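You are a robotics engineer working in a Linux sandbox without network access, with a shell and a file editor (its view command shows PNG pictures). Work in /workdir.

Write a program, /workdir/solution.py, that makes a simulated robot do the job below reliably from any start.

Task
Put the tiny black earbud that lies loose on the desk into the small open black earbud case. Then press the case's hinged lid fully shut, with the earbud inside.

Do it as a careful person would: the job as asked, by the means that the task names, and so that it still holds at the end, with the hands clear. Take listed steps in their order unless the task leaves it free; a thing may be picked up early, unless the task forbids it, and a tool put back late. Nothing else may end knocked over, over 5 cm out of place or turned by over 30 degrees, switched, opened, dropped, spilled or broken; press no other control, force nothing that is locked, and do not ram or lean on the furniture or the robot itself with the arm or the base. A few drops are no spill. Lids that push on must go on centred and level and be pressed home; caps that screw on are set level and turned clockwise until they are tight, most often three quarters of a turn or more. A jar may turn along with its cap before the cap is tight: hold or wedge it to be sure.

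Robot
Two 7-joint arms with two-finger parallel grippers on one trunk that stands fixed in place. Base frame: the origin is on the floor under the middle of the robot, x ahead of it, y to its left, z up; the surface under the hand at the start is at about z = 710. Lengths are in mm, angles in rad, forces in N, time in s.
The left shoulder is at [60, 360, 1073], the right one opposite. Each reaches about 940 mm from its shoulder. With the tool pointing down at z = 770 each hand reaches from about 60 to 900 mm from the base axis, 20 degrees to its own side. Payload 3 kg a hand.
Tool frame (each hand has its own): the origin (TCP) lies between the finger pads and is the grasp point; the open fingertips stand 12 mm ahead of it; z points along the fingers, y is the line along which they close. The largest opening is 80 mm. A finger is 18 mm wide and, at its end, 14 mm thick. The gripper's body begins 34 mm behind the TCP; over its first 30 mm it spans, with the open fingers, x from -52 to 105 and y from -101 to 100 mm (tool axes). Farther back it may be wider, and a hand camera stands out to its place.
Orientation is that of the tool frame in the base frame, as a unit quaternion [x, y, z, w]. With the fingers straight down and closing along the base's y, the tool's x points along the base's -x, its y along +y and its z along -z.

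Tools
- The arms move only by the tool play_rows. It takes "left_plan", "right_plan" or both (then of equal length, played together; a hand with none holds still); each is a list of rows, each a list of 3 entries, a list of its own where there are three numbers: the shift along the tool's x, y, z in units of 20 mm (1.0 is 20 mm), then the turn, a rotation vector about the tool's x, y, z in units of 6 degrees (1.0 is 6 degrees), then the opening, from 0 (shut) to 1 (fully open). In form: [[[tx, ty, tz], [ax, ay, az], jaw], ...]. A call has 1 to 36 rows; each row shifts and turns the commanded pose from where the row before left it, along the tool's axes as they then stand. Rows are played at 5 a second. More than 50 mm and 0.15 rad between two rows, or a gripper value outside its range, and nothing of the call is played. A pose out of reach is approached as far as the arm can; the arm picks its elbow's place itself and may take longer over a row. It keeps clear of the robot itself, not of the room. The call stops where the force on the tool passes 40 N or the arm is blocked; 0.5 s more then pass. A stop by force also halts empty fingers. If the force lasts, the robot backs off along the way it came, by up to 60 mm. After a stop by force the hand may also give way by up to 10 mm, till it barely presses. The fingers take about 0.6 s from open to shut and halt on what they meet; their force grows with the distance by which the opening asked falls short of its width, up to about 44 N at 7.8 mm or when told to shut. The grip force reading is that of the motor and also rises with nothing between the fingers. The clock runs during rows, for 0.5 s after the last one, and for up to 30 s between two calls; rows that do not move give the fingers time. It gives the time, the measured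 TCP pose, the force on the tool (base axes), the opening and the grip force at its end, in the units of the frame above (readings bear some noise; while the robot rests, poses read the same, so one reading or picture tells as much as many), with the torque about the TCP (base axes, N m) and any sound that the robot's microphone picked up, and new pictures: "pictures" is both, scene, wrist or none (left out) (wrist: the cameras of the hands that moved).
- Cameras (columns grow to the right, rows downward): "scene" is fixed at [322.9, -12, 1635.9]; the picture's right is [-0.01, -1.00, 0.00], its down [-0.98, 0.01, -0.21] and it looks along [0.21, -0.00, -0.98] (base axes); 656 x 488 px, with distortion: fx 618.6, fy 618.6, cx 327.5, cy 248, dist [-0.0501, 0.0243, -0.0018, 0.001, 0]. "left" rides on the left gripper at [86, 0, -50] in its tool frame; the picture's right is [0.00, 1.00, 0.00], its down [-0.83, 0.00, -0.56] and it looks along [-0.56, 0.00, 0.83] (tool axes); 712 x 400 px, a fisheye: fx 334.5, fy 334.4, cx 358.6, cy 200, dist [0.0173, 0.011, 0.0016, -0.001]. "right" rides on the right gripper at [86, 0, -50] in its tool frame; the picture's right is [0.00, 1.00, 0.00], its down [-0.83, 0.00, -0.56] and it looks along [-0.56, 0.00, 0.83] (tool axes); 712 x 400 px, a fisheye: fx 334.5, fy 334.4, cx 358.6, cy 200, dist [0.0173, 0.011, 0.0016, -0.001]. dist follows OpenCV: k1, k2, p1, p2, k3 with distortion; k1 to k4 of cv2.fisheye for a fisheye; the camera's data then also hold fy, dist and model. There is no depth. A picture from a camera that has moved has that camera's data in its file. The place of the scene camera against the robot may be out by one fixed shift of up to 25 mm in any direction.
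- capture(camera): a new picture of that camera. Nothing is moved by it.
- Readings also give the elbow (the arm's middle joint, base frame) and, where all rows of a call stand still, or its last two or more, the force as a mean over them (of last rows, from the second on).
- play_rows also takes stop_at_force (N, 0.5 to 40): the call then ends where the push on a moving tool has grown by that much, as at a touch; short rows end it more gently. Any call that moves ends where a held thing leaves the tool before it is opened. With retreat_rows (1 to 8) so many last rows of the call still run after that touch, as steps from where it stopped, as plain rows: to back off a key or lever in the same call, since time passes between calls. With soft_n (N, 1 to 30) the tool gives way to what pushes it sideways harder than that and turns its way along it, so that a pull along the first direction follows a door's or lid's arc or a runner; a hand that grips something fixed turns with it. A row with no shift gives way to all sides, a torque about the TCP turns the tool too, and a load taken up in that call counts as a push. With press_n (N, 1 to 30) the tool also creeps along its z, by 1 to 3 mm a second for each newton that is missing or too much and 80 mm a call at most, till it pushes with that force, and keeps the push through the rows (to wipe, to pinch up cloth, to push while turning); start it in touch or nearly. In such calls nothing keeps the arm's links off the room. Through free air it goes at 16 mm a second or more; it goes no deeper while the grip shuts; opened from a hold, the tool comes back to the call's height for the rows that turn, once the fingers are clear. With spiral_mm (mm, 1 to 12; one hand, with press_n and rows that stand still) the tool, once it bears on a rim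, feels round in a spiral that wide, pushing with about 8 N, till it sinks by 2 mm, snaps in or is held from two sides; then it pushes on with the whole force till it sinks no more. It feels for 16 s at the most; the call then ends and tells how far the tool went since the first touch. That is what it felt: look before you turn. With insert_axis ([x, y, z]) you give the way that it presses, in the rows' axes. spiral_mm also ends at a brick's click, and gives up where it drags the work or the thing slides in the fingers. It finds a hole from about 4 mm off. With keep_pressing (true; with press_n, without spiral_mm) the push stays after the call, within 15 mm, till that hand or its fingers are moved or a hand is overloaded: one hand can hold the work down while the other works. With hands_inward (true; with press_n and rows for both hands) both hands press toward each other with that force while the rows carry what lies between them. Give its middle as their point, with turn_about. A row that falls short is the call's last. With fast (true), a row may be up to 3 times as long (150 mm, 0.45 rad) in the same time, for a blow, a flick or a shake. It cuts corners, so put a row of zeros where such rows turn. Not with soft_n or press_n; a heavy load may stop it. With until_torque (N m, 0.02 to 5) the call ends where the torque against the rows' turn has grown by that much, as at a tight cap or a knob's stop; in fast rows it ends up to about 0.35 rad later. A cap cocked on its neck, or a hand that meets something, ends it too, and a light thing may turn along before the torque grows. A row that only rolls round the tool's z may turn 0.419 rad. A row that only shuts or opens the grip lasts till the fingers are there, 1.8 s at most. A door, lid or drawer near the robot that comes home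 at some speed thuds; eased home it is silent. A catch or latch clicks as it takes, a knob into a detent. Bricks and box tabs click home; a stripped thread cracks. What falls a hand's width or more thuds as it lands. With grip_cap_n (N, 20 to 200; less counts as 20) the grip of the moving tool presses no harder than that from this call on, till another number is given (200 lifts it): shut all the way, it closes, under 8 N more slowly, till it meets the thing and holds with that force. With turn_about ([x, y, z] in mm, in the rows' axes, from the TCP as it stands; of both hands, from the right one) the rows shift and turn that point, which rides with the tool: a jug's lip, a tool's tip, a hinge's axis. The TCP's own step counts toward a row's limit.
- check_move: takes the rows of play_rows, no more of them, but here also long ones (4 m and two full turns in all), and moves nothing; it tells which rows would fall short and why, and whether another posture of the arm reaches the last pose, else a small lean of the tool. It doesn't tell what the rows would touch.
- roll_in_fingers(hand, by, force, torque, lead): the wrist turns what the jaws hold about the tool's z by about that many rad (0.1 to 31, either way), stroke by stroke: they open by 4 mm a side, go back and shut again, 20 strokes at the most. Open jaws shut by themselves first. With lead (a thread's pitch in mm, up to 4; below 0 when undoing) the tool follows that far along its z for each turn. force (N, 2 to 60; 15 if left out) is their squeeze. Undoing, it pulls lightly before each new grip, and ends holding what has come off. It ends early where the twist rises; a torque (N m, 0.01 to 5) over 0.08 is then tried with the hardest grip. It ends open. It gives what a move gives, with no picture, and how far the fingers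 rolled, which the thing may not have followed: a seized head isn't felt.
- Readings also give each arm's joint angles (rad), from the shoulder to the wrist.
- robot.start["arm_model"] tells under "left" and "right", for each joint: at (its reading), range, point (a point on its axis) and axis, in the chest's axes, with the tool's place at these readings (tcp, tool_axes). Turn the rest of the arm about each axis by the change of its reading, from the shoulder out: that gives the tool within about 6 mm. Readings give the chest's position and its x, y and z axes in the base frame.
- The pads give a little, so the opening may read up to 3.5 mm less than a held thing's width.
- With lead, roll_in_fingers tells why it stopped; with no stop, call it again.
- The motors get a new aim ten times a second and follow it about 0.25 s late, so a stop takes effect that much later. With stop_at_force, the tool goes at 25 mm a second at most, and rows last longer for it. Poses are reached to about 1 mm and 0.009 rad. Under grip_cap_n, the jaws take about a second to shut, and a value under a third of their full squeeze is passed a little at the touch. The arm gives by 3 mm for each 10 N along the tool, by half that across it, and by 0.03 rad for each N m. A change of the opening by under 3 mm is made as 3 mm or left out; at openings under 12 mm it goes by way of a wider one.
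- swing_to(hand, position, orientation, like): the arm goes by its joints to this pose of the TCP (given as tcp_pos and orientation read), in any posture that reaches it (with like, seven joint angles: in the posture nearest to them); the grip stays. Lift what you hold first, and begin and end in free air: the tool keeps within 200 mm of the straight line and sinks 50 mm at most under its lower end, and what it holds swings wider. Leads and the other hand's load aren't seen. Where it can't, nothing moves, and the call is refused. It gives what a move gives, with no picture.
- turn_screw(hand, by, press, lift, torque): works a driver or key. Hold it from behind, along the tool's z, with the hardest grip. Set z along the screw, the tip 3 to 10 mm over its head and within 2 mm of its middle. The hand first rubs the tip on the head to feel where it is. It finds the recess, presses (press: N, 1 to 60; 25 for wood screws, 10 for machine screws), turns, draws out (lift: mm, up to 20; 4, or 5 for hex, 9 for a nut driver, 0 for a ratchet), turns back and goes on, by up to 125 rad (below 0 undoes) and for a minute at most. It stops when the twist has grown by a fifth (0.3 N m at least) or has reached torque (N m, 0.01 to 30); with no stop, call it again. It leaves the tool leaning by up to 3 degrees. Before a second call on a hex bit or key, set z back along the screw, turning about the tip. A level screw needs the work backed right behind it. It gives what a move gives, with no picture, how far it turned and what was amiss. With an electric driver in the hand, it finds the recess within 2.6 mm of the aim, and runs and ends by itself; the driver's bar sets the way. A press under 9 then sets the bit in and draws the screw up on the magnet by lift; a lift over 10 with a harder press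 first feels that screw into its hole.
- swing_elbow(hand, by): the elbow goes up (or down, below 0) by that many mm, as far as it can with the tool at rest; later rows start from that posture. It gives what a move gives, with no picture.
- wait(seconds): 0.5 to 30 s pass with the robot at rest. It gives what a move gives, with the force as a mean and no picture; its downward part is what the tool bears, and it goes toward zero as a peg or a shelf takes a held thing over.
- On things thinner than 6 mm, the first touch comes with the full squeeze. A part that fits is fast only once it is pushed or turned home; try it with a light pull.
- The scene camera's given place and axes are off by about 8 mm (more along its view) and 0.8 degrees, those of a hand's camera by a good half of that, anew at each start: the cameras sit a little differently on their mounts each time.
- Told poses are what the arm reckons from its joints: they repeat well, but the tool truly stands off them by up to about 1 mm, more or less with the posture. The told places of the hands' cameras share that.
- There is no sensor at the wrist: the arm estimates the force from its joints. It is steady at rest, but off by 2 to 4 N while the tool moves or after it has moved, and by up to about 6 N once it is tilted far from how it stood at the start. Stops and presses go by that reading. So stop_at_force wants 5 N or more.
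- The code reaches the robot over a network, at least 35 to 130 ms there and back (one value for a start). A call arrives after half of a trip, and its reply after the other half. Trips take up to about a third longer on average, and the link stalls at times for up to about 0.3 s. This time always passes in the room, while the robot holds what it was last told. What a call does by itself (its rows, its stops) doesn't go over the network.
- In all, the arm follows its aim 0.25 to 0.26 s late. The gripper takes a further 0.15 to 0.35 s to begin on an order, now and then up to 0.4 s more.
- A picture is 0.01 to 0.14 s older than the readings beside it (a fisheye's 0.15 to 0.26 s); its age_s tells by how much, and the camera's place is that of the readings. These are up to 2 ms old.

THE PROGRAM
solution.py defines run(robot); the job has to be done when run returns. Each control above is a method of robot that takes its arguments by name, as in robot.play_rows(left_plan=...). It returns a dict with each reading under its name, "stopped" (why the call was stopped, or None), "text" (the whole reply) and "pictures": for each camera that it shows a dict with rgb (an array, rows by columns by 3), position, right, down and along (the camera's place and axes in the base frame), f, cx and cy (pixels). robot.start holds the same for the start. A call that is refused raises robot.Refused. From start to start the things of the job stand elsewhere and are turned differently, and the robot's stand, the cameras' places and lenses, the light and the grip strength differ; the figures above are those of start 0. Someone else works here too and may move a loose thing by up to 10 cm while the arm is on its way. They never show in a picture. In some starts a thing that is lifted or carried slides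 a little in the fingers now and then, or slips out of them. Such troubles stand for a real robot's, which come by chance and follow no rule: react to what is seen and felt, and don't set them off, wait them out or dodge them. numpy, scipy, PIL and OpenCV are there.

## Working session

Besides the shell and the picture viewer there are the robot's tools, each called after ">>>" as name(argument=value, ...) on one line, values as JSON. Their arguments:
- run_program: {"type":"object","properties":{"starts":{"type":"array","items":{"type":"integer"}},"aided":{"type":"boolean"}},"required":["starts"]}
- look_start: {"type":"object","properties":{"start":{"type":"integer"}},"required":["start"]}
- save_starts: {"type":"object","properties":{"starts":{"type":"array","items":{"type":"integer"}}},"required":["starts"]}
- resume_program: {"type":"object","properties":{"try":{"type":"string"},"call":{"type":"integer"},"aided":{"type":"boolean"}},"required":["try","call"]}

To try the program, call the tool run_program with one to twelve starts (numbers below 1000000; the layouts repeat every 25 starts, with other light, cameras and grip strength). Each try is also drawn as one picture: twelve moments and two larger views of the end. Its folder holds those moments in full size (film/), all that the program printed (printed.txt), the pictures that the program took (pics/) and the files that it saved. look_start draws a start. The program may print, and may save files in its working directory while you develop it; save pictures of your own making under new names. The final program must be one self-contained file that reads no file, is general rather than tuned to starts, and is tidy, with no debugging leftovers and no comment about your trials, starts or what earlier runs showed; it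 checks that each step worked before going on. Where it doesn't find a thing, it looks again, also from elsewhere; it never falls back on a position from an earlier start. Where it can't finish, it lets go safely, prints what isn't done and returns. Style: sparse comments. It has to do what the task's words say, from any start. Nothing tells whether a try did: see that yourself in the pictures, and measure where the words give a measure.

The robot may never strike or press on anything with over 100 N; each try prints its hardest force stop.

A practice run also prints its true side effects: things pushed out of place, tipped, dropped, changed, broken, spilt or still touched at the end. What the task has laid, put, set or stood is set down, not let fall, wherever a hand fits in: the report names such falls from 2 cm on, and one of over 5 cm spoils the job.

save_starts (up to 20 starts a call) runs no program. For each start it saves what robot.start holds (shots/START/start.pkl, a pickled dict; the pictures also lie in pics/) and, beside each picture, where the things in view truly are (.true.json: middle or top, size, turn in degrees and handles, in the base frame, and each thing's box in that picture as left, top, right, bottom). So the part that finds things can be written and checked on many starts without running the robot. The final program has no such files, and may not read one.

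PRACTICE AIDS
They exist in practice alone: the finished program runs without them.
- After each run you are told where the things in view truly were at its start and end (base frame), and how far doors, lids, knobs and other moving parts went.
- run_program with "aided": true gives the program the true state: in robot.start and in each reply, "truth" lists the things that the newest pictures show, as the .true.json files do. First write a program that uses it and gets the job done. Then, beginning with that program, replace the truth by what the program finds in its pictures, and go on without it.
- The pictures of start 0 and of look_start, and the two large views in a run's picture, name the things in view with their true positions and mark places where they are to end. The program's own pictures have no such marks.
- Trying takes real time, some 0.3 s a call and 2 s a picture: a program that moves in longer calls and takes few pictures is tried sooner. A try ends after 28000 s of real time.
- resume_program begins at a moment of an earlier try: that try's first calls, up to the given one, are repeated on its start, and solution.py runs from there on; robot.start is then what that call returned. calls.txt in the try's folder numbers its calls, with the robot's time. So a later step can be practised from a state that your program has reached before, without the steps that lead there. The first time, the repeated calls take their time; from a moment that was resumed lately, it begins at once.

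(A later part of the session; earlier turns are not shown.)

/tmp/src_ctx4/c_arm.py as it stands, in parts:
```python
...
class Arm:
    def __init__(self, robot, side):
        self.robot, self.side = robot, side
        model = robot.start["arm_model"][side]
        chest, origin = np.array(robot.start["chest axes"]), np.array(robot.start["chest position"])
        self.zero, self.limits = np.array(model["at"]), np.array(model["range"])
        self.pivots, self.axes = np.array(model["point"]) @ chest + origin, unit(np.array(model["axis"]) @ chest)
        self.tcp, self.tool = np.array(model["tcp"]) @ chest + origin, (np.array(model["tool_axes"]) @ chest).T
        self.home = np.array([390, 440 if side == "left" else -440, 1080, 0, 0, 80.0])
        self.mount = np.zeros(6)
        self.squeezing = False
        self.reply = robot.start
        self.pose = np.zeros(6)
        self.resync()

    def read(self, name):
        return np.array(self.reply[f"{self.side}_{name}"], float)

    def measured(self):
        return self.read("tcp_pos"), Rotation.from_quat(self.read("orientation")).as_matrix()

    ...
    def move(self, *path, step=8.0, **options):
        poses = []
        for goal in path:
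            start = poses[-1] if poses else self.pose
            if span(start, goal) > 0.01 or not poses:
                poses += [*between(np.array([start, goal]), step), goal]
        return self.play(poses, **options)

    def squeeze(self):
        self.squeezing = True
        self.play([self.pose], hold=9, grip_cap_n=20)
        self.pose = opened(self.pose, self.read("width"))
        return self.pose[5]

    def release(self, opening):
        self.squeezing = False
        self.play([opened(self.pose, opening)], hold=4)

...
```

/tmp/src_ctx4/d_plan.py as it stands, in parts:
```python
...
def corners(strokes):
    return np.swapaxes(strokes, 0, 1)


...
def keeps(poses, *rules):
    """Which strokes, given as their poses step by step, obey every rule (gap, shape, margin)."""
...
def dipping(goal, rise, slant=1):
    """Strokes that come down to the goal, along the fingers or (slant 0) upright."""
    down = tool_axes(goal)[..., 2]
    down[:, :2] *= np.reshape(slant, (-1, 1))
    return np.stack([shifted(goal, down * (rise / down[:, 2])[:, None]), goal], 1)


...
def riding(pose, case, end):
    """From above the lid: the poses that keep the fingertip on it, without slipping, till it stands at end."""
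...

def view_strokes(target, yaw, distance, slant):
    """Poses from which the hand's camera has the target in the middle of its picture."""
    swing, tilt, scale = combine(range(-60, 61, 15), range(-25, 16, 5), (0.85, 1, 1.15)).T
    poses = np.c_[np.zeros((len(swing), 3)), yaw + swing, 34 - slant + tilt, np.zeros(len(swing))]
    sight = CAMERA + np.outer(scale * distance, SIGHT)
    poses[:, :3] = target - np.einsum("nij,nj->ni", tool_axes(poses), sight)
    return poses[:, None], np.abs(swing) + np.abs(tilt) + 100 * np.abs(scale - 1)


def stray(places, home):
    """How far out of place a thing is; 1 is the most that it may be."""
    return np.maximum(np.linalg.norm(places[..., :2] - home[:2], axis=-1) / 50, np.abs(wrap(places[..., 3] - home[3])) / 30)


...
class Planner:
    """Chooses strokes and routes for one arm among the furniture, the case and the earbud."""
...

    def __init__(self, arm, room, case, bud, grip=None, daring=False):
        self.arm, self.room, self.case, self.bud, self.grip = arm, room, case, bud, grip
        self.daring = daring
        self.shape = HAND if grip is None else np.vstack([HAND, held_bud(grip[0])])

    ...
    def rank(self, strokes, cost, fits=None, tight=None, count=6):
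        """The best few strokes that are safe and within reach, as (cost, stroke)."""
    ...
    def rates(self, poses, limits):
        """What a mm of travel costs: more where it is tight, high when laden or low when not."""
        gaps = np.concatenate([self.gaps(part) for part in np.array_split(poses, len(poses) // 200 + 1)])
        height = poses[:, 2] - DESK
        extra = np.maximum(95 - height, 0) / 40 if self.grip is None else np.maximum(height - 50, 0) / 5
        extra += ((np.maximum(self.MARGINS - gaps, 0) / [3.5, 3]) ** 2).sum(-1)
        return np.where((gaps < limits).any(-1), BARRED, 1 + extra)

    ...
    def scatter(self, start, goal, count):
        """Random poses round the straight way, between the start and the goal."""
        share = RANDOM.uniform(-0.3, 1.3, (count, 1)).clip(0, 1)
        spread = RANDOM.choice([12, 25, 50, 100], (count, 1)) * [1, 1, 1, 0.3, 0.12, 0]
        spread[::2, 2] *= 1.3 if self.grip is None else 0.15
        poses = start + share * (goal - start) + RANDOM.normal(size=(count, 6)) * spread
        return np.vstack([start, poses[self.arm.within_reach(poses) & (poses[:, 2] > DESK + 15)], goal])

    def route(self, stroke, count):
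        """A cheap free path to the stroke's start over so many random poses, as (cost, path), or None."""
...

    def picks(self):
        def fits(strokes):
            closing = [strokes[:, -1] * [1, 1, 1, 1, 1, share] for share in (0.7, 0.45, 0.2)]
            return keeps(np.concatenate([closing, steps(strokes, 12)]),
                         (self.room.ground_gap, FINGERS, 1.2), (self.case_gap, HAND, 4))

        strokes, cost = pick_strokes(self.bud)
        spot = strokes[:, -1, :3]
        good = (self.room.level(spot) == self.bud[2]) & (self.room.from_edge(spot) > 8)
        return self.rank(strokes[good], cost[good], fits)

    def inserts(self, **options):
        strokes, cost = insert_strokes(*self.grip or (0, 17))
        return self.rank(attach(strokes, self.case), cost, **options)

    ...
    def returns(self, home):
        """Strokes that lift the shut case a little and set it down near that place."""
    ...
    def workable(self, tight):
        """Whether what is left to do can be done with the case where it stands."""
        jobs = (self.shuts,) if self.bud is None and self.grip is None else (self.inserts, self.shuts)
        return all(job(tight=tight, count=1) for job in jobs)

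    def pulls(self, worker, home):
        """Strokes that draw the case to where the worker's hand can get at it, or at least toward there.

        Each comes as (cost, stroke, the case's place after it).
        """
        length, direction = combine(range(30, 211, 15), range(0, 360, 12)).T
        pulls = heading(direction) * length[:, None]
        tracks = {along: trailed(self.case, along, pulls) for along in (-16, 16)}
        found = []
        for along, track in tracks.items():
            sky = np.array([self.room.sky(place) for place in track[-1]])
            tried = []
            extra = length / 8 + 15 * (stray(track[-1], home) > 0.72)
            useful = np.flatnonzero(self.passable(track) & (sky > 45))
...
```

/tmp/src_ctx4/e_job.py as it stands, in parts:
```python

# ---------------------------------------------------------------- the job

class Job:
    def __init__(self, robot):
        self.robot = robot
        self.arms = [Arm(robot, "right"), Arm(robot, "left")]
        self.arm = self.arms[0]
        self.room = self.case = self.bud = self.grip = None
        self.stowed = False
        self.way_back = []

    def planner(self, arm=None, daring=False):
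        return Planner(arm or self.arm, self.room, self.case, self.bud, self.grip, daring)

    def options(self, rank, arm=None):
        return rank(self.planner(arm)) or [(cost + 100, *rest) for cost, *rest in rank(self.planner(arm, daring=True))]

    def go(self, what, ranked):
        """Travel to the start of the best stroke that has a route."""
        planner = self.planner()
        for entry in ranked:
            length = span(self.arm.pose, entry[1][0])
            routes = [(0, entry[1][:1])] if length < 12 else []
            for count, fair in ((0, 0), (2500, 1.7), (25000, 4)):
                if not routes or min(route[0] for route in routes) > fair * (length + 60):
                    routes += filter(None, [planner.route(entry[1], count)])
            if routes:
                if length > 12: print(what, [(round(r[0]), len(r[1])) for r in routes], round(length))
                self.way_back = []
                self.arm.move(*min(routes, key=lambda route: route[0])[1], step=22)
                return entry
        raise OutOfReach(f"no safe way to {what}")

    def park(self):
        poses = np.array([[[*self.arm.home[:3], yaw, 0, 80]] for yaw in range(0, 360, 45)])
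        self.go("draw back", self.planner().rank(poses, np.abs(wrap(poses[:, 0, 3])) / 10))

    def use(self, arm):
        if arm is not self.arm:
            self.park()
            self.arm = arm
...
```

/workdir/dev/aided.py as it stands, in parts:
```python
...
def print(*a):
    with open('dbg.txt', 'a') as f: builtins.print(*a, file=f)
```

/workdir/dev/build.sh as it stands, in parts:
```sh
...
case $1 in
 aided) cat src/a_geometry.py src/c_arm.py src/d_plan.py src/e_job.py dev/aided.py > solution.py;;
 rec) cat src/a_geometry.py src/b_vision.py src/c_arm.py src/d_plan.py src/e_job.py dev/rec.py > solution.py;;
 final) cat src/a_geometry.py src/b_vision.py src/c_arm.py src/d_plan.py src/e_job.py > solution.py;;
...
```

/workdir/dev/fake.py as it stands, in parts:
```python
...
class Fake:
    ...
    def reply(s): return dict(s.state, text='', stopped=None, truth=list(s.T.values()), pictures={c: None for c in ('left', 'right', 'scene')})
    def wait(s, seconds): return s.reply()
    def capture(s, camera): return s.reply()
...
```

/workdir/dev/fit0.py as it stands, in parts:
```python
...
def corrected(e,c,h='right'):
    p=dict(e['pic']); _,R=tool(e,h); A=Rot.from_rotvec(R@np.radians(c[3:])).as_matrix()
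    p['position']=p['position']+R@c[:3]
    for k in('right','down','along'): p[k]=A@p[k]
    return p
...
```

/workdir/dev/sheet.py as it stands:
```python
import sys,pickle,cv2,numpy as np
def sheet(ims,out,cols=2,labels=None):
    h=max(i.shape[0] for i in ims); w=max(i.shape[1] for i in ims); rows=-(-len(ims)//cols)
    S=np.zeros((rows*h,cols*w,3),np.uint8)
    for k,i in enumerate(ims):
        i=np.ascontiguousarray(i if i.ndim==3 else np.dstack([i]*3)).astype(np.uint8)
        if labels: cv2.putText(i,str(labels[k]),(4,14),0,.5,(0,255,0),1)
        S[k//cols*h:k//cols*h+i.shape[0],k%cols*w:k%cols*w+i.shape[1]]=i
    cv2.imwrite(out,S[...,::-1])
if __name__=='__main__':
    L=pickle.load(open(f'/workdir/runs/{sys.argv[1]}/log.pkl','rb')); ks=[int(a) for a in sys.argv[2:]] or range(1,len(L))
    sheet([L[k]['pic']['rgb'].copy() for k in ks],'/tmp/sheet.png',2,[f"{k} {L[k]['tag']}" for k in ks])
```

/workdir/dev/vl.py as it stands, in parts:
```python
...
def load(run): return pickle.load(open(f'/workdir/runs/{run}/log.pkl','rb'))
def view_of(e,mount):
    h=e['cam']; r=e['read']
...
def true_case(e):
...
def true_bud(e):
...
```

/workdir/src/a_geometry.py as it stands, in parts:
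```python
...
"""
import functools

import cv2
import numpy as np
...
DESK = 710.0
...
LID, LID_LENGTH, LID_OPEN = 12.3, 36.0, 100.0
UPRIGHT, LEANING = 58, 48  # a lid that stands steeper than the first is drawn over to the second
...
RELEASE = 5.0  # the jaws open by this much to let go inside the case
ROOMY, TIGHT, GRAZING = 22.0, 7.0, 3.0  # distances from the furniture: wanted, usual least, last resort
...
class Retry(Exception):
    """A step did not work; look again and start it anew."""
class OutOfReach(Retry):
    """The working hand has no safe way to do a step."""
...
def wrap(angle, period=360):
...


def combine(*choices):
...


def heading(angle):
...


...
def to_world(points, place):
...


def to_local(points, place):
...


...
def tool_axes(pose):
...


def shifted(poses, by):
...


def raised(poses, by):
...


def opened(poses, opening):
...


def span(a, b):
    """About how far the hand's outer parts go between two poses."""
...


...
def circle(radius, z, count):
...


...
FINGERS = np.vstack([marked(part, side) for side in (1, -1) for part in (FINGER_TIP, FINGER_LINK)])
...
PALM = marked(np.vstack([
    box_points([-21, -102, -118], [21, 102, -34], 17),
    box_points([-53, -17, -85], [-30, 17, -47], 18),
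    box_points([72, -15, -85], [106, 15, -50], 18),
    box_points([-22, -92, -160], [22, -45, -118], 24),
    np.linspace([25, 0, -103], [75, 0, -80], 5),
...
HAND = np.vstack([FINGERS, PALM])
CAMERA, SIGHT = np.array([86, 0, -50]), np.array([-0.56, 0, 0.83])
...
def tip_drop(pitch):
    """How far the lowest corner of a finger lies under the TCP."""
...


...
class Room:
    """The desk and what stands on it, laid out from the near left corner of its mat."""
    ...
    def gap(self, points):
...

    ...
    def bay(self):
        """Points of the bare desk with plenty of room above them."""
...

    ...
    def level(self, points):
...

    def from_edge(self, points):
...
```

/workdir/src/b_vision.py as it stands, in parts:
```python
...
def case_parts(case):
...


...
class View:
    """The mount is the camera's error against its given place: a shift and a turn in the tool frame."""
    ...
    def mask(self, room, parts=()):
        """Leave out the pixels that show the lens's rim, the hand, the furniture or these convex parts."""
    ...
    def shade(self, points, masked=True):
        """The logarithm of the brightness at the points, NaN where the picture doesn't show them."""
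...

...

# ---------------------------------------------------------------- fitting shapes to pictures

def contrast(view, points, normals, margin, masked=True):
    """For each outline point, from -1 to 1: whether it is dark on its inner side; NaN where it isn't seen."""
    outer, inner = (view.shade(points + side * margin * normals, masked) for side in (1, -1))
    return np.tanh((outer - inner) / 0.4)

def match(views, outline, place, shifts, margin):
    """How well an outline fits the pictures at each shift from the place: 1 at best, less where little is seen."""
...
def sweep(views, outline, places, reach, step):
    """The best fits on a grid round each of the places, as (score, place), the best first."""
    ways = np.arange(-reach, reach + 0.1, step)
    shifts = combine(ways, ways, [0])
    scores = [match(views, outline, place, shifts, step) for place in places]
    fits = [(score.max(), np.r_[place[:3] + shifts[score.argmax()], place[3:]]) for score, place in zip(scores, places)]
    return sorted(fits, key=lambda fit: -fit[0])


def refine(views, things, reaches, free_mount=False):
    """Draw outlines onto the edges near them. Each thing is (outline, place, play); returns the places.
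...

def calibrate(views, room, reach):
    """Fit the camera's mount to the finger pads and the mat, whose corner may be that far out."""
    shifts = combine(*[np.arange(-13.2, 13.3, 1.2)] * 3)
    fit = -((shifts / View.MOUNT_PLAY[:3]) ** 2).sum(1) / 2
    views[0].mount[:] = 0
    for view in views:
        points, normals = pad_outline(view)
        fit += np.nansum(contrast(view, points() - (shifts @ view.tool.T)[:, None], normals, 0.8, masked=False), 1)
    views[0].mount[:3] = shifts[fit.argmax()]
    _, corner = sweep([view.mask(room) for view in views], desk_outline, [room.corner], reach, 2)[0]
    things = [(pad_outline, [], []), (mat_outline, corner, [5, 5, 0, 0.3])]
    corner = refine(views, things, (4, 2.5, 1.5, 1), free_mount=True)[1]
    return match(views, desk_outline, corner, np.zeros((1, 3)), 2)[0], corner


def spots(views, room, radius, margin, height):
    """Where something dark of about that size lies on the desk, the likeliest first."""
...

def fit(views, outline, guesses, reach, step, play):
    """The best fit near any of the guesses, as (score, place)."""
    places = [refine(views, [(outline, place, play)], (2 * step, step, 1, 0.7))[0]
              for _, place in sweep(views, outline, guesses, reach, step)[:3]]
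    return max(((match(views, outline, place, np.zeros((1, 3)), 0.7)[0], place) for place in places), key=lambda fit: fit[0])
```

View /tmp/sheet.png

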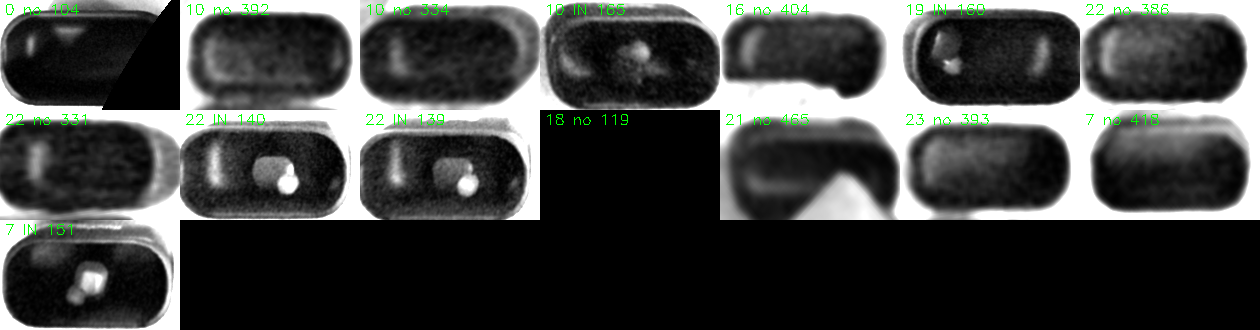

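```bash
cd /workdir/dev && export OMP_NUM_THREADS=1 OPENBLAS_NUM_THREADS=1 && cat > c11.py <<'E'
from vl import *
C=pickle.load(open('calib.pkl','rb')); room=Room(np.zeros(4)); rng=np.random.default_rng(1)
def err(p,t): d=p-t; d[3]=wrap(d[3]); return np.delete(d,2).round(1)
Z=np.zeros((1,3)); R=[]
def confirm(v,g):
    p,=refine([v],[(case_outline,g,[1,1,0,1,0])],(2,1,.7)); sc=match([v],case_outline,p,Z,1.2)[0]
    rs,rp=sweep([v],case_outline,[g+[0,0,0,y,0] for y in (-12,-6,0,6,12)],18,1.5)[0]
    return sc,p,rs,rp
for (run,cam),(mount,room.corner) in C.items():
    L=[e for e in load(run) if e['cam']==cam]
    for k,e in enumerate(L):
        if e['tag']!='case': continue
        v=view_of(e,mount).mask(room); c=true_case(e)
        sc,p,rs,rp=confirm(v,c+np.r_[rng.uniform(-1.5,1.5,2),0,rng.uniform(-1.5,1.5),rng.uniform(-3,3)])
        row=[sc,rs-sc,np.linalg.norm((p-c)[:2]),abs(p[3]-c[3])]
        for d in (6,12,40):
            s2,p2,r2,_=confirm(v,c+np.r_[heading(rng.uniform(0,360))*d,0,rng.uniform(-d,d)/4,0]); row+=[s2,r2-s2,np.linalg.norm((p2-c)[:2])]
        R.append(row)
        if sc<.6 or rs-sc>.08 or row[2]>1.6 or row[3]>2: print(run,cam,k,np.array(row))
R=np.array(R); print(np.percentile(R,[0,5,50,95,100],axis=0))
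for j in (4,7,10): ok=(R[:,j]>.35)&(R[:,j+1]<.15); print('accepted',ok.mean(),'with error',R[ok,j+2])
E
python c11.py
```

```text
013_start0 right 5 [ 0.94 -0.    0.26  2.53  0.59  0.35  4.79  0.03  0.91 11.42  0.05  0.25 40.7 ]
013_start16 right 2 [ 0.53  0.36  1.6   0.81  0.87  0.02  3.69  0.45  0.45 12.16 -0.06  0.4  39.  ]
013_start16 right 3 [ 0.74  0.16  0.54  0.62  0.76  0.12  1.04  0.4   0.48  5.25  0.13  0.41 41.16]
013_start16 right 5 [ 0.7   0.15  0.29  0.86  0.34  0.51  3.45  0.32  0.51 11.   -0.05  0.36 40.62]
013_start16 right 6 [ 0.88  0.02  3.07  8.84  0.7   0.2   7.    0.03  0.87 15.14  0.15  0.18 38.76]
013_start16 right 8 [ 0.58  0.21  0.32  0.25  0.38  0.47  3.41  0.48  0.4   9.2  -0.06  0.2  40.  ]
013_start16 right 9 [ 0.76  0.1   1.17  1.16  0.52  0.36  3.    0.29  0.56 13.56  0.05  0.22 40.9 ]
013_start16 right 10 [ 0.57  0.2   0.52  4.    0.29  0.47  6.62  0.15  0.64  9.96  0.1   0.19 40.5 ]
013_start22 right 2 [ 0.51  0.1   1.08  1.26  0.26  0.39  5.61  0.14  0.51 12.26 -0.09  0.4  39.79]
013_start22 right 12 [ 0.9   0.03  0.44  2.1   0.31  0.63  4.24  0.11  0.81 11.3   0.    0.34 38.59]
013_start3 right 8 [ 0.7   0.17  0.26  2.61  0.88  0.03  0.95  0.31  0.6  10.09 -0.02  0.25 39.26]
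015_start18 right 2 [ 0.41  0.26  0.98  0.9   0.42  0.24  7.17  0.2   0.45 11.    0.26  0.1  41.02]
015_start18 right 3 [ 0.68  0.05  2.42  2.06  0.52  0.23  2.93  0.18  0.56 10.41  0.02  0.31 38.52]
015_start18 right 10 [ 0.68  0.17  0.88  0.25  0.2   0.72  5.39  0.06  0.84 12.28  0.    0.3  39.93]
015_start18 right 11 [ 0.75  0.14  0.86  3.59  0.36  0.55  5.12  0.07  0.84 12.41 -0.15  0.28 38.63]
015_start18 right 12 [ 0.64  0.24  0.85  4.41  0.28  0.59  4.37  0.38  0.5  12.26 -0.15  0.32 39.45]
016_start21 right 2 [ 0.85  0.02  1.98  1.38  0.76  0.12  3.2   0.36  0.52  9.12  0.04  0.34 40.89]
016_start23 right 7 [ 0.4   0.27  0.77  0.7   0.61  0.12  2.2   0.04  0.79 12.02  0.13  0.21 41.48]
016_start5 right 5 [ 0.77  0.16  1.25  1.02  0.76  0.18  2.13  0.12  0.82 10.22  0.2   0.21 35.71]
016_start5 left 3 [ 0.54  0.13  2.53  1.25  0.52  0.09  3.21  0.22  0.42 12.46  0.14  0.24 41.  ]
016_start5 left 4 [ 0.56  0.12  2.01  2.94  0.03  0.64  3.86  0.26  0.42 10.67  0.2   0.28 40.63]
016_start7 right 6 [ 0.56  0.14  1.5   0.81  0.44  0.24  4.5   0.13  0.55 13.32  0.18  0.09 38.31]
016_start7 right 7 [ 0.78  0.11  0.35  0.33  0.37  0.5   5.51  0.04  0.84 13.25  0.02  0.28 40.13]
[[ 0.4  -0.01  0.04  0.   -0.02 -0.    0.35 -0.03  0.3   5.25 -0.15  0.06 35.42]
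 [ 0.55 -0.    0.14  0.04  0.15  0.01  0.73  0.    0.45  8.79 -0.11  0.1  38.11]
 [ 0.91  0.01  0.64  0.61  0.47  0.39  4.22  0.18  0.71 11.47  0.02  0.26 40.  ]
 [ 0.95  0.2   1.68  2.68  0.94  0.77  6.72  0.43  0.94 13.65  0.18  0.4  41.22]
 [ 0.95  0.36  3.07  8.84  0.95  0.96  7.25  0.64  0.97 15.7   0.44  0.56 42.93]]
accepted 0.24742268041237114 with error [1.19 0.56 1.61 0.93 3.69 1.04 0.9  1.22 1.31 1.08 0.95 0.45 0.75 1.28 1.03 0.51 0.35 3.2  2.35 2.2  0.63 3.21 4.64 4.16]
accepted 0.0 with error []
accepted 0.010309278350515464 with error [42.93]
```

```bash
cd /workdir/dev && export OMP_NUM_THREADS=1 OPENBLAS_NUM_THREADS=1 && python - <<'E'
s=open('c11.py').read()
s=s[:s.index('def confirm')]+'''
def confirm(v,g):
    sc,p=sweep([v],case_outline,[g],18,1.5)[0]
    p,=refine([v],[(case_outline,p,[1,1,0,0,0])],(1.5,1))
    return sc,p
for (run,cam),(mount,room.corner) in C.items():
    L=[e for e in load(run) if e['cam']==cam]
    for k,e in enumerate(L):
        if e['tag']!='case': continue
        v=view_of(e,mount).mask(room); c=true_case(e)
        g=c+np.r_[rng.uniform(-1.5,1.5,2),0,rng.uniform(-1.2,1.2),rng.uniform(-3,3)]; sc,p=confirm(v,g)
        row=[sc,np.linalg.norm((p-c)[:2]),np.linalg.norm((p-g)[:2])]
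        for d in (8,25,60):
            g=c+np.r_[heading(rng.uniform(0,360))*d,0,rng.uniform(-d,d)/4,0]; s2,p2=confirm(v,g); row+=[s2,np.linalg.norm((p2-g)[:2])]
        R.append(row)
        if sc<.6 or row[1]>1.6: print(run,cam,k,np.array(row))
R=np.array(R); print(np.percentile(R,[0,5,50,95,100],axis=0))
for j in (3,5,7): ok=(R[:,j]>.45)&(R[:,j+1]<4); print('accepted',ok.sum())
'''
open('c11.py','w').write(s)
E
python c11.py
```

```text
013_start16 right 2 [ 0.9   1.65  1.15  0.89  5.12  0.91 21.63  0.11 10.46]
013_start16 right 5 [ 0.85  4.76  5.11  0.84 12.93  0.77 24.29  0.09 16.73]
013_start16 right 6 [ 0.87  5.29  3.51  0.89  5.46  0.34 26.06  0.15 19.61]
013_start16 right 8 [ 0.79  4.87  4.12  0.75  8.63  0.64 21.43 -0.   20.56]
013_start16 right 9 [ 0.86  1.6   0.87  0.88  7.52  0.47 17.53  0.19 20.29]
013_start16 right 10 [ 0.77  3.19  3.43  0.78 11.53  0.34 19.85  0.21 22.56]
013_start3 right 8 [ 0.88  3.13  3.63  0.91  7.45  0.35 16.56  0.17 14.78]
015_start18 right 3 [ 0.7   5.15  3.7   0.7  11.06  0.4  14.79  0.17  6.2 ]
015_start18 right 10 [ 0.86  3.58  4.16  0.92  8.55  0.41 24.49  0.01 20.84]
015_start18 right 12 [ 0.88  5.09  6.04  0.9  12.33  0.42 15.85 -0.01 22.07]
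016_start21 right 2 [ 0.87  2.    2.7   0.89  6.28  0.7  21.86  0.17 16.14]
016_start23 right 7 [ 0.67  3.99  5.02  0.62  5.91  0.56 24.11  0.16  6.94]
016_start5 left 3 [ 0.65  2.34  3.47  0.61  5.63  0.4  20.52  0.17  8.58]
016_start5 left 4 [ 0.66  1.89  1.22  0.64  9.83  0.47  6.82  0.36 13.93]
016_start7 right 3 [ 0.76  4.28  4.24  0.75  4.13  0.48 19.7   0.11 19.66]
016_start7 right 6 [ 0.69  1.66  1.68  0.66  9.18  0.4  11.08  0.14 22.45]
[[ 0.61  0.07  0.1   0.61  4.13  0.23  4.19 -0.01  4.7 ]
 [ 0.69  0.14  0.48  0.66  5.88  0.36 15.64  0.02 10.23]
 [ 0.93  0.74  1.43  0.93  8.03  0.56 21.96  0.11 20.29]
 [ 0.95  4.37  4.12  0.95  9.58  0.87 25.5   0.25 25.5 ]
 [ 0.95  5.29  6.04  0.95 12.93  0.92 26.45  0.46 26.24]]
accepted 0
accepted 0
accepted 0
```

```bash
cd /workdir/dev && export OMP_NUM_THREADS=1 OPENBLAS_NUM_THREADS=1 && python - <<'E'
s=open('c11.py').read()
s=s[:s.index('def confirm')]+'''
SH=combine(np.arange(-18,18.1,.75),np.arange(-18,18.1,.75),[0]); D=(SH**2).sum(1)
def confirm(v,o,g):
    sc=match([v],o,g,SH,1.0); i=(sc-.015*D).argmax()
    return sc[i],sc.max()-sc[i],np.r_[g[:3]+SH[i],g[3:]]
for (run,cam),(mount,room.corner) in C.items():
    L=[e for e in load(run) if e['cam']==cam]
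    for k,e in enumerate(L):
        if e['tag']=='view': continue
        v=view_of(e,mount).mask(room); o,c=(case_outline,true_case(e)) if e['tag']=='case' else (bud_outline,true_bud(e)); n=len(c)
        g=c+np.r_[rng.uniform(-1.5,1.5,2),0,rng.uniform(-1.2,1.2)*(1 if n==5 else 7),rng.uniform(-3,3)][:n]; sc,r,p=confirm(v,o,g)
        row=[sc,r,np.linalg.norm((p-c)[:2])]
        for d in (4,8,25):
            g=c+np.r_[heading(rng.uniform(0,360))*d,0,rng.uniform(-d,d)/4,0][:n]; s2,r2,p2=confirm(v,o,g); row+=[s2,r2,np.linalg.norm((p2-c)[:2])]
        R.append(row)
        if sc<.55 or r>.1 or row[2]>1.8: print(run,cam,k,e['tag'],np.array(row))
R=np.array(R); print(np.percentile(R,[0,5,50,95,100],axis=0))
for j in (0,3,6,9): ok=(R[:,j]>.4)&(R[:,j+1]<.17); print('accepted',ok.sum(),len(ok),np.sort(R[ok,j+2])[-10:])
'''
open('c11.py','w').write(s)
E
python c11.py
```

```text
013_start16 right 5 case [ 0.77  0.    2.91  0.7   0.06  0.92  0.32  0.46  7.66 -0.06  0.41 25.6 ]
013_start16 right 10 case [ 0.64  0.04  2.4   0.53  0.15  0.92  0.26  0.42  7.5   0.22  0.35 23.98]
013_start3 right 8 case [ 0.72  0.01  2.04  0.75  0.08  3.99  0.66  0.17  5.66  0.3   0.27 23.58]
015_start18 right 2 case [ 0.51  0.09  1.78  0.57  0.    4.34  0.2   0.38  7.71  0.09  0.18 25.  ]
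015_start18 right 3 case [ 0.57  0.04  3.1   0.63  0.    4.    0.69  0.01  5.15 -0.04  0.72 24.55]
015_start18 right 12 case [ 0.64  0.13  1.49  0.69  0.1   2.13  0.62  0.14  6.79  0.21  0.46 24.73]
016_start23 right 7 case [ 0.29  0.3   1.53  0.74  0.    2.33  0.69  0.14  4.63  0.06  0.37 25.  ]
016_start5 left 3 case [ 0.51  0.03  0.63  0.51  0.05  2.47  0.37  0.16  6.96  0.16  0.24 24.27]
[[ 0.29  0.    0.08  0.51  0.    0.17  0.06  0.01  1.02 -0.13  0.08 22.71]
 [ 0.61  0.    0.24  0.59  0.    0.31  0.17  0.06  1.75 -0.05  0.17 23.66]
 [ 0.9   0.    0.79  0.88  0.03  1.31  0.46  0.39  6.51  0.08  0.4  25.  ]
 [ 0.94  0.05  1.72  0.93  0.11  3.22  0.86  0.73  8.49  0.28  0.79 25.94]
 [ 0.94  0.3   3.1   0.94  0.26  5.55  0.91  0.83  9.6   0.43  1.04 28.16]]
accepted 108 109 [1.49 1.51 1.53 1.71 1.73 1.78 2.04 2.4  2.91 3.1 ]
accepted 107 109 [2.33 2.47 2.7  2.86 3.06 3.32 3.99 4.   4.1  4.34]
accepted 25 109 [2.29 2.63 2.74 3.3  3.6  4.63 5.15 5.39 6.79 7.27]
accepted 1 109 [22.71]
```

```bash
cd /workdir && python - <<'E'
p='src/b_vision.py'; s=open(p).read()
s=s[:s.index("def fit(views")]
s+='''def fit(views, outline, seeds, turns, reach, step, play):
    """The best fit at the seeds, turned in any of these ways, as (score, place)."""
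    best = 0, None
    for seed in seeds:
        for _, place in sweep(views, outline, [np.r_[seed, way] for way in turns], reach, step)[:5]:
            place, = refine(views, [(outline, place, play)], (2 * step, step, 1, 0.7))
            best = max(best, (match(views, outline, place, NO_SHIFT, 1)[0], place), key=lambda found: found[0])
        if best[0] > 0.8:
            break
    return best


def find_case(views, room):
    seeds = spots([view.mask(room) for view in views], room, 32, 22, 14)[:3]
    return fit(views, case_outline, seeds, combine(range(0, 360, 15), range(0, 101, 20)), 18, 3, [5, 5, 0, 8, 10])


def find_bud(views, room, case):
    seeds = spots([view.mask(room, case_parts(case)) for view in views], room, 9, 6, 6)
    return fit(views, bud_outline, seeds, range(0, 360, 30), 4, 1, [3, 3, 0, 20])


def slip(view, outline, place):
    """How well a thing fits at about its place, how much better farther off, and the slight shift that suits it."""
    shifts = combine(*[np.arange(-18, 18.1, 0.75)] * 2, [0])
    scores = match([view], outline, place, shifts, 1)
    best = np.argmax(scores - 0.015 * (shifts ** 2).sum(1))
    return scores[best], scores.max() - scores[best], shifts[best]


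def glint(view, case):
    """How much the earbud's round grey tip stands out in the dark of the open case."""
    grid = to_world(combine(range(-25, 26), range(-10, 11), [13]), case)
    rings = np.sort(view.shade(grid[:, None] + circle(5.5, 0, 10), masked=False), 1)
    return np.nan_to_num(view.shade(grid, masked=False) - rings[:, -3]).max()
'''
s=s.replace("desk_outline, corner, np.zeros((1, 3)), 2)","desk_outline, corner, NO_SHIFT, 2)")
s=s.replace('''# ---------------------------------------------------------------- fitting shapes to pictures

''','''# ---------------------------------------------------------------- fitting shapes to pictures

NO_SHIFT = np.zeros((1, 3))


''')
open(p,'w').write(s)

p='src/c_arm.py'; s=open(p).read()
s=s.replace('''        self.mount = np.zeros(6)
        self.squeezing = False
''','''        self.mount = np.zeros(6)
        self.calibrated = self.squeezing = False
''')
s=s.replace('''    def squeeze(self):''','''    def rest(self):
        self.reply = self.robot.wait(seconds=0.5)

    def squeeze(self):''')
open(p,'w').write(s)

p='src/d_plan.py'; s=open(p).read()
s=s.replace('''def view_strokes(target, yaw, distance, slant):
    """Poses from which the hand's camera has the target in the middle of its picture."""
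    swing, tilt, scale = combine(range(-60, 61, 15), range(-25, 16, 5), (0.85, 1, 1.15)).T
    poses = np.c_[np.zeros((len(swing), 3)), yaw + swing, 34 - slant + tilt, np.zeros(len(swing))]
    sight = CAMERA + np.outer(scale * distance, SIGHT)
    poses[:, :3] = target - np.einsum("nij,nj->ni", tool_axes(poses), sight)
    return poses[:, None], np.abs(swing) + np.abs(tilt) + 100 * np.abs(scale - 1)


''','')
s=s.replace('''    def __init__(self, arm, room, case, bud, grip=None, daring=False):
        self.arm, self.room, self.case, self.bud, self.grip = arm, room, case, bud, grip
        self.daring = daring
''','''    def __init__(self, arm, room, case, bud, grip=None, daring=False, wary=False):
        self.arm, self.room, self.case, self.bud, self.grip = arm, room, case, bud, grip
        self.daring, self.low = daring, grip is not None and not wary
''')
s=s.replace('''        """What a mm of travel costs: more where it is tight, high when laden or low when not."""''','''        """What a mm of travel costs. The earbud is best carried low over the bare desk; else the hand flies high."""''')
s=s.replace('''        extra = np.maximum(95 - height, 0) / 40 if self.grip is None else np.maximum(height - 50, 0) / 5
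''','''        extra = np.maximum(height - 50, 0) / 5 if self.low else np.maximum(95 - height, 0) / 25
        extra += self.low * (6 * (self.room.from_edge(poses[:, :3]) < 20) + 2 * (self.room.level(poses[:, :3]) > DESK))
''')
s=s.replace("spread[::2, 2] *= 1.3 if self.grip is None else 0.15","spread[::2, 2] *= 0.15 if self.low else 1.3")
s=s.replace('''    def picks(self):
''','''    def looks(self, target, yaw, distance, slant, opening):
        """Poses from which the hand's camera has a free view of the target in the middle of its picture."""
        swing, tilt, scale = combine(range(-120, 121, 15), range(-30, 16, 5), (0.85, 1, 1.15, 1.4)).T
        poses = opened(np.c_[np.zeros((len(swing), 3)), yaw + swing, 34 - slant + tilt, 0 * swing], opening)
        axes = tool_axes(poses)
        eyes = target - (scale * distance)[:, None] * (axes @ SIGHT)
        poses[:, :3] = eyes - axes @ CAMERA
        view = self.room.gap(np.linspace(eyes, target + [0, 0, 25], 20)).min(0)
        cost = np.abs(swing) + np.abs(tilt) + 100 * np.abs(scale - 1) + 4 * np.maximum(30 - view, 0)
        high = keeps(poses[None], (self.room.ground_gap, HAND, 70))
        return self.rank(poses[high, None], cost[high], tight=25)

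    def picks(self):
''')
s=s.replace('''    def inserts(self, **options):''','''    def lays(self):
        """Strokes that set the held earbud down on the bare desk."""
        bay, (pitch, width) = self.room.bay(), self.grip
        goal = combine(range(len(bay)), [DESK + 2 + tip_drop(pitch)], range(0, 360, 30), [pitch], [width])
        strokes = dipping(np.c_[bay[goal[:, 0].astype(int)], goal[:, 1:]], 25, 0)
        strokes = strokes[keeps(corners(strokes), (self.case_gap, FINGERS, 45), (self.case_gap, PALM, 10))]
        return self.rank(strokes, np.zeros(len(strokes)))

    def inserts(self, **options):''')
s=s.replace('''        length, direction = combine(range(30, 211, 15), range(0, 360, 12)).T''','''        length, direction = combine(range(30, 211, 15), range(0, 360, 12)).T''')
open(p,'w').write(s)

open('src/e_job.py','w').write('''
# ---------------------------------------------------------------- the job

class Job:
    # High above anything that can stand on a desk in front of the robot.
    FIRST_LOOKS = np.array([[420, -150, 1090, 90, 20, 80], [400, -100, 1090, 0, 10, 80], [400, -250, 1090, 45, 10, 80.0]])
    # The spot on the desk, the heading, the distance, the slant and the opening.
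    OVERVIEWS = [([120, 110, 0], 0, 400, 14, 44), ([130, 130, 0], 90, 320, 34, 10), ([170, 220, 0], 10, 300, 50, 60),
                 ([260, 120, 0], 60, 260, 30, 60), ([150, -40, 0], 0, 280, 15, 60), ([60, 150, 0], 130, 260, 15, 60)]

    def __init__(self, robot):
        self.robot = robot
        self.arms = [Arm(robot, "right"), Arm(robot, "left")]
        self.arm = self.arms[0]
        self.room = self.case = self.home = self.bud = self.grip = self.way_back = None
        self.unsure = {"case", "earbud"}
        self.delivered = self.stowed = self.latched = self.cramped = self.shaken = False
        self.false_alarms = 0

    # Getting about

    def planner(self, arm=None, daring=False):
        return Planner(arm or self.arm, self.room, self.case, self.bud, self.grip, daring, wary=bool(self.unsure))

    def options(self, rank, arm):
        return rank(self.planner(arm)) or [(cost + 100, *rest) for cost, *rest in rank(self.planner(arm, daring=True))]

    def offers(self, rank, extra=lambda arm: 0):
        """Each hand that has strokes for a step, with them, the best first."""
        offers = [(arm, self.options(rank, arm)) for arm in self.arms if arm is self.arm or self.grip is None]
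        return sorted((offer for offer in offers if offer[1]),
                      key=lambda offer: offer[1][0][0] + 8 * (offer[0] is not self.arm) + extra(offer[0]))

    def go(self, ranked):
        """Travel to the start of the best stroke that has a route; returns its entry, or None."""
        planner = self.planner()
        for entry in ranked:
            length = span(self.arm.pose, entry[1][0])
            routes = [(0, entry[1][:1])] if length < 12 else []
            for count, fair in ((0, 0), (2500, 1.7), (25000, 4)):
                if not routes or min(route[0] for route in routes) > fair * (length + 60):
                    routes += filter(None, [planner.route(entry[1], count)])
            if routes:
                self.way_back = None
                self.arm.move(*min(routes, key=lambda route: route[0])[1], step=22)
                return entry
        return None

    def park(self):
        poses = np.array([[[*self.arm.home[:3], yaw, 0, 80]] for yaw in range(0, 360, 45)])
        if not self.go(self.planner().rank(poses, np.abs(wrap(poses[:, 0, 3])) / 10)):
            raise OutOfReach("no safe way to draw the hand back")

    def approach(self, what, thing, rank, offers=None):
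        """Hover at the start of a stroke and make sure that the thing is still there; returns the entry's rest."""
        for arm, ranked in self.offers(rank) if offers is None else offers:
            if arm is not self.arm:
                self.park()
                self.arm = arm
                self.calibrate()
                ranked = self.options(rank, arm)
            if entry := self.go(ranked):
                stroke = shifted(entry[1], np.broadcast_to(self.confirm(thing), entry[1][:, :3].shape))
                self.arm.move(stroke[0])
                self.way_back = stroke[0]
                return stroke, *entry[2:]
        raise OutOfReach(f"no safe way to {what}")

    # Looking

    def look(self):
        self.arm.rest()
        picture = self.robot.capture(camera=self.arm.side)["pictures"][self.arm.side]
        return View(picture, *self.arm.measured(), self.arm.read("width"), self.arm.mount, self.grip is not None)

    def tour(self, outlooks):
        """A view from each of the outlooks that the hand can get to."""
        for *outlook, opening in outlooks:
            if self.go(self.planner().looks(*outlook, opening if self.grip is None else self.grip[1])):
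                yield self.look()

    def overviews(self):
        return [(to_world(np.array(spot, float), self.room.corner), yaw + self.room.corner[3], *rest)
                for spot, yaw, *rest in self.OVERVIEWS]

    def find_desk(self):
        for arm in self.arms:
            arm.move(arm.home, step=35)
        views = []
        for pose, yaws in zip(self.FIRST_LOOKS, ([0], [0], range(-24, 25, 3))):
            self.arm.move(pose, step=35)
            views.append(self.look().mask(None))
            score, corner = sweep(views, desk_outline, combine(range(200, 800, 140), (-230, -90, 50), [DESK], yaws), 70, 5)[0]
            if score > 0.65:
                self.room = Room(corner)
                return
        raise Retry("the desk is not in view")

    def calibrate(self):
        if not self.arm.calibrated:
            views = list(itertools.islice(self.tour(self.overviews()), 2))
            score, corner = calibrate(views, self.room) if views else (0, None)
            if score < 0.6:
                raise Retry("the pictures don't fit the desk")
            if not any(arm.calibrated for arm in self.arms):
                self.room.corner = corner
            self.arm.calibrated = True
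            self.search(views)

    def search(self, views):
        if "case" in self.unsure:
            score, case = find_case(views, self.room)
            if score < 0.7:
                return
            case[4] = np.clip(case[4], 0, LID_OPEN)
            if self.case is not None:
                case[3] = self.case[3] + wrap(case[3] - self.case[3], 180 if case[4] < 12 else 360)
            self.case, self.home = case, case.copy() if self.home is None else self.home
            self.unsure.remove("case")
        if "earbud" in self.unsure:
            score, bud = find_bud(views, self.room, self.case)
            if score > 0.75:
                self.bud, self.delivered = bud, False
                self.unsure.remove("earbud")
            elif self.delivered and glint(views[-1], self.case) > 0.3:
                self.stowed = True
                self.unsure.remove("earbud")

    def survey(self):
        """Look for what may have moved: first where it was, then all over the desk."""
        last = self.case if "case" in self.unsure or self.bud is None else self.bud
        near = [] if last is None else [(last[:3], self.arm.pose[3] + swing, distance, 20, self.arm.pose[5])
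                                        for swing, distance in ((0, 190), (80, 230))]
        for view in self.tour(near + self.overviews()):
            self.search([view])
            if not self.unsure:
                return
        if self.unsure == {"earbud"} and self.delivered:  # it was let go in the case and lies nowhere else
            self.stowed, self.unsure = True, set()
        else:
            raise Retry(f"the {min(self.unsure)} is nowhere to be seen")

    def confirm(self, thing):
        """The slight shift by which the thing's place is corrected."""
        outline, place = (case_outline, self.case) if thing == "case" else (bud_outline, self.bud)
        score, rival, shift = slip(self.look().mask(self.room), outline, place)
        if score < 0.45 - 0.1 * self.false_alarms or rival > 0.17 + 0.1 * self.false_alarms:
            self.false_alarms += 1
            raise Retry(f"the {thing} is not seen where it was")
        self.false_alarms = 0
        place[:3] += shift
        return shift

    # Handling

    def pull(self, worker):
        """Draw the case into the open, with one finger in it."""
        (_, hook, end, way_out), case = self.approach("draw the case out", "case", lambda planner: planner.pulls(worker, self.home))
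        self.arm.move(hook, stop_at_force=10)
        self.way_back = None
        self.arm.move(end, way_out)
        self.case, self.cramped = case, False
        self.unsure.add("case")

    def pick(self, offers):
        (hover, goal), = self.approach("grip the earbud", "earbud", Planner.picks, offers)
        self.arm.move(goal, stop_at_force=10)
        width = self.arm.squeeze()
        if not 9 < width < 23:
            raise Retry("the earbud is not between the fingers")
        self.grip, self.bud = (goal[4], round(width)), None
        self.arm.move(opened(hover, width))

    def fetch(self):
        """Pick the earbud up, once the same hand can get at the case."""
        roomy = {arm: not self.cramped and self.planner(arm).workable(12) for arm in self.arms}
        offers = self.offers(Planner.picks, lambda arm: 60 * (not roomy[arm]))
        if offers and roomy[offers[0][0]]:
            return self.pick(offers)
        try:
            self.pull(offers[0][0] if offers else self.arm)
        except OutOfReach:
            self.cramped = False
            self.pick([offer for offer in self.offers(Planner.picks) if self.planner(offer[0]).workable(GRAZING)])

    def set_down(self, goal):
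        """Lower what is held; to be stopped a little short of the goal is to have arrived."""
        try:
            self.arm.move(goal, stop_at_force=8)
        except Retry:
            if self.arm.pose[2] > goal[2] + 6:
                raise
        width = self.arm.read("width")
        self.arm.release(max(width, goal[5] - 2) + RELEASE)
        return self.arm.pose[5]

    def insert(self):
        (hover, goal), = self.approach("put the earbud in", "case", Planner.inserts)
        self.delivered = True
        opening = self.set_down(goal)
        self.grip, self.unsure = None, {"case", "earbud"}
        self.arm.move(opened(hover, opening))

    def lay_down(self):
        if not (entry := self.go(self.planner().lays())):
            raise OutOfReach("no safe way to lay the earbud down")
        self.way_back, goal = entry[1]
        opening = self.set_down(goal)
        self.grip, self.bud, self.unsure = None, goal[:4] * [1, 1, 0, 1] + [0, 0, DESK, 0], {"earbud"}
        self.arm.move(opened(self.way_back, opening))

    def deliver(self):
        try:
            self.insert()
        except OutOfReach:
            self.cramped = True
            self.lay_down()

    def feel(self, pose):
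        """Come down on a surface expected at this pose; returns how much higher it lies."""
        self.arm.move(raised(pose, 3), step=4, hold=2)
        unloaded = self.arm.read("ft_force")[2]
        for depth in np.arange(0, 5, 0.8):
            self.arm.move(raised(pose, -depth), step=1.5, hold=2)
            rise = self.arm.read("tcp_pos")[2] - pose[2]
            if rise + depth > 1 and self.arm.read("ft_force")[2] - unloaded > 2.5:
                return rise
        raise Retry("the finger did not meet the lid")

    def shut(self):
        stroke, = self.approach("shut the lid", "case", Planner.shuts)
        if self.case[4] > UPRIGHT:
            arc = riding(stroke[0], self.case, LEANING)
            arc = raised(arc, self.feel(arc[0]))
            arc[:, 2] -= np.interp(np.linspace(self.case[4], LEANING, len(arc)), [55, 68, 78], [0.8, 1.5, 2.6])
            heard = self.arm.move(arc[0], hold=2) + self.arm.move(*arc, step=2)
            self.latched, self.case[4] = "click" in heard, LEANING
        else:
            arc = riding(stroke[0], self.case, 0)
            heard = self.arm.move(raised(arc[0], 3), *raised(arc, -1), raised(arc[-1], -2.5), step=3, hold=2)
            self.latched, self.case[4] = "click" in heard or self.case[4] < 5, 0  # a lid that was home makes no sound
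        self.arm.move(stroke[-1])
        self.unsure.add("case")

    def close(self):
        try:
            self.shut()
        except OutOfReach:
            if self.case[4] < 85:
                raise
            self.pull(self.arm)

    def put_back(self):
        (_, grip, *carry, way_out), = self.approach("put the case back", "case", lambda planner: planner.returns(self.home))
        self.arm.move(grip, stop_at_force=10)
        if self.arm.squeeze() < 25:
            raise Retry("the case is not between the fingers")
        self.way_back = None
        self.arm.move(*carry[:-1])
        self.set_down(opened(carry[-1], min(grip[5] - 3, 77)))
        self.case[:4] = np.r_[to_world(to_local(self.case[:3], grip), carry[-1]), self.case[3] + carry[-1][3] - grip[3]]
        self.unsure.add("case")
        self.arm.move(way_out)

    def recover(self):
        """Let go of anything but a well held earbud, back out, and trust no place."""
        self.shaken, way_back, self.way_back = False, self.way_back, None
        self.unsure.add("case")
        self.arm.rest()
        width = self.arm.read("width")
        if self.arm.squeezing and (self.grip is None or width < 8):
            self.grip = None
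            self.arm.release(min(width + 10, 80))
        if self.grip is None and not self.stowed:
            self.unsure.add("earbud")
        if way_back is not None:
            self.arm.move(opened(way_back, self.arm.pose[5]))

    # What comes next

    def left_to_do(self):
        steps = [(not self.stowed, "the earbud is not in the case", self.fetch if self.grip is None else self.deliver),
                 (not self.latched or self.case[4] > 20, "the lid is not shut", self.close),
                 (self.case is not None and stray(self.case, self.home) > 0.86, "the case is out of its place", self.put_back)]
        return [step[1:] for step in steps if step[0]]

    def next_step(self):
        needs = [(self.shaken, self.recover), (self.room is None, self.find_desk),
                 (not self.arm.calibrated, self.calibrate), (self.unsure, self.survey)]
        return next(iter([step for needed, step in needs if needed] + [step for _, step in self.left_to_do()]), None)

    def work(self):
        patience = 60
        while patience > 0 and (step := self.next_step()):
            patience -= 1
            try:
                step()
            except Retry as trouble:
                print(f"Trying again: {trouble}.")
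                patience -= 8 if isinstance(trouble, OutOfReach) else 1
                self.shaken = True

    def leave(self):
        """Set down whatever is held and clear the hand."""
        for _ in range(3):
            try:
                if self.shaken:
                    self.recover()
                if self.grip is not None:
                    self.lay_down()
                return self.room and self.park()
            except Retry:
                self.shaken = True
        print("Not done: the hand is not drawn back.")


def run(robot):
    job = Job(robot)
    job.work()
    job.leave()
    lacking = [text for text, _ in job.left_to_do()]
    print(f"Not done: {'; '.join(lacking)}." if lacking else "Done: the earbud is in the case and the lid is shut.")
''')
p='src/a_geometry.py'; s=open(p).read()
s=s.replace("import functools\n","import functools\nimport itertools\n")
open(p,'w').write(s)
p='src/b_vision.py'; s=open(p).read()
s=s.replace('''def calibrate(views, room, reach):
    """Fit the camera's mount to the finger pads and the mat, whose corner may be that far out."""''','''def calibrate(views, room):
    """Fit the camera's mount to the finger pads and the mat; returns the score and the mat's corner."""''').replace("[room.corner], reach, 2)[0]","[room.corner], 30, 2)[0]")
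s=s.replace("    fit = -((shifts","    score = -((shifts").replace("        fit += np.nansum","        score += np.nansum").replace("shifts[fit.argmax()]","shifts[score.argmax()]")
open(p,'w').write(s)
E
cat > dev/rec.py <<'E'


# ---- dev: recording
import pickle, time
LOG = []
def dbg(*a):
    with open('dbg.txt', 'a') as f: print(*a, file=f)
np.set_printoptions(suppress=True, precision=2, linewidth=200)
def spy(name):
    f = globals()[name]
    def g(*a, **k):
        r = f(*a, **k); dbg('    ', name, len(LOG) - 1, r); return r
    globals()[name] = g
for n in ('find_case', 'find_bud', 'slip', 'glint', 'calibrate'): spy(n)
class Tap:
    def __init__(s, robot): s.r, s.start, s.Refused, s.n, s.last = robot, robot.start, robot.Refused, 0, None
    def __getattr__(s, name):
        def call(**k):
            s.n += 1; r = s.last = getattr(s.r, name)(**k)
            if r.get('stopped'): dbg('    STOP', s.n, r['stopped'], '|', r['text'][:400].replace('\n', ' / '))
            for l in r['text'].splitlines():
                if l.startswith('heard'): dbg('    ', l)
            return r
        return call
_look, _next, _go, _feel = Job.look, Job.next_step, Job.go, Job.feel
def look(self):
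    v = _look(self); r = self.robot.last; T = {t['name']: t for t in r.get('truth') or []}
    LOG.append(dict(tag=self.step, cam=self.arm.side, pic=r['pictures'][self.arm.side], read={k: v for k, v in self.arm.reply.items() if k not in ('pictures', 'arm_model', 'truth')},
                    known={k: T.get(k) for k in ('earbud', 'earbud case', 'earbud case lid')}, corner=self.room and self.room.corner, laden=self.grip is not None, mount=self.arm.mount.copy(),
                    case=None if self.case is None else self.case.copy(), bud=None if self.bud is None else self.bud.copy()))
    if 'earbud case' in T and 'earbud case lid' in T: dbg('     truth', T['earbud case']['centre'], T['earbud case']['yaw'], T['earbud case lid']['now'], T.get('earbud', {}).get('centre'), T.get('earbud', {}).get('yaw'))
    return v
def next_step(self):
    s = _next(self); self.step = s and s.__name__; dbg(self.step, 'call', self.robot.n, 'cpu %.0f' % time.process_time(), self.room and self.room.corner if self.step == 'calibrate' else ''); return s
def go(self, ranked):
    e = _go(self, ranked); dbg('   go', self.arm.side, e and ('%.0f' % e[0], e[1][-1].round(0))); return e
def feel(self, pose):
    r = _feel(self, pose); dbg('     feel %.1f' % r); return r
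Job.look, Job.next_step, Job.go, Job.feel = look, next_step, go, feel
_run = run
def run(robot):
    try: _run(Tap(robot))
    finally: pickle.dump(LOG, open('log.pkl', 'wb'))
E
dev/build.sh rec && python -c "import ast;ast.parse(open('/workdir/solution.py').read())"
```

```text
1447 solution.py
```

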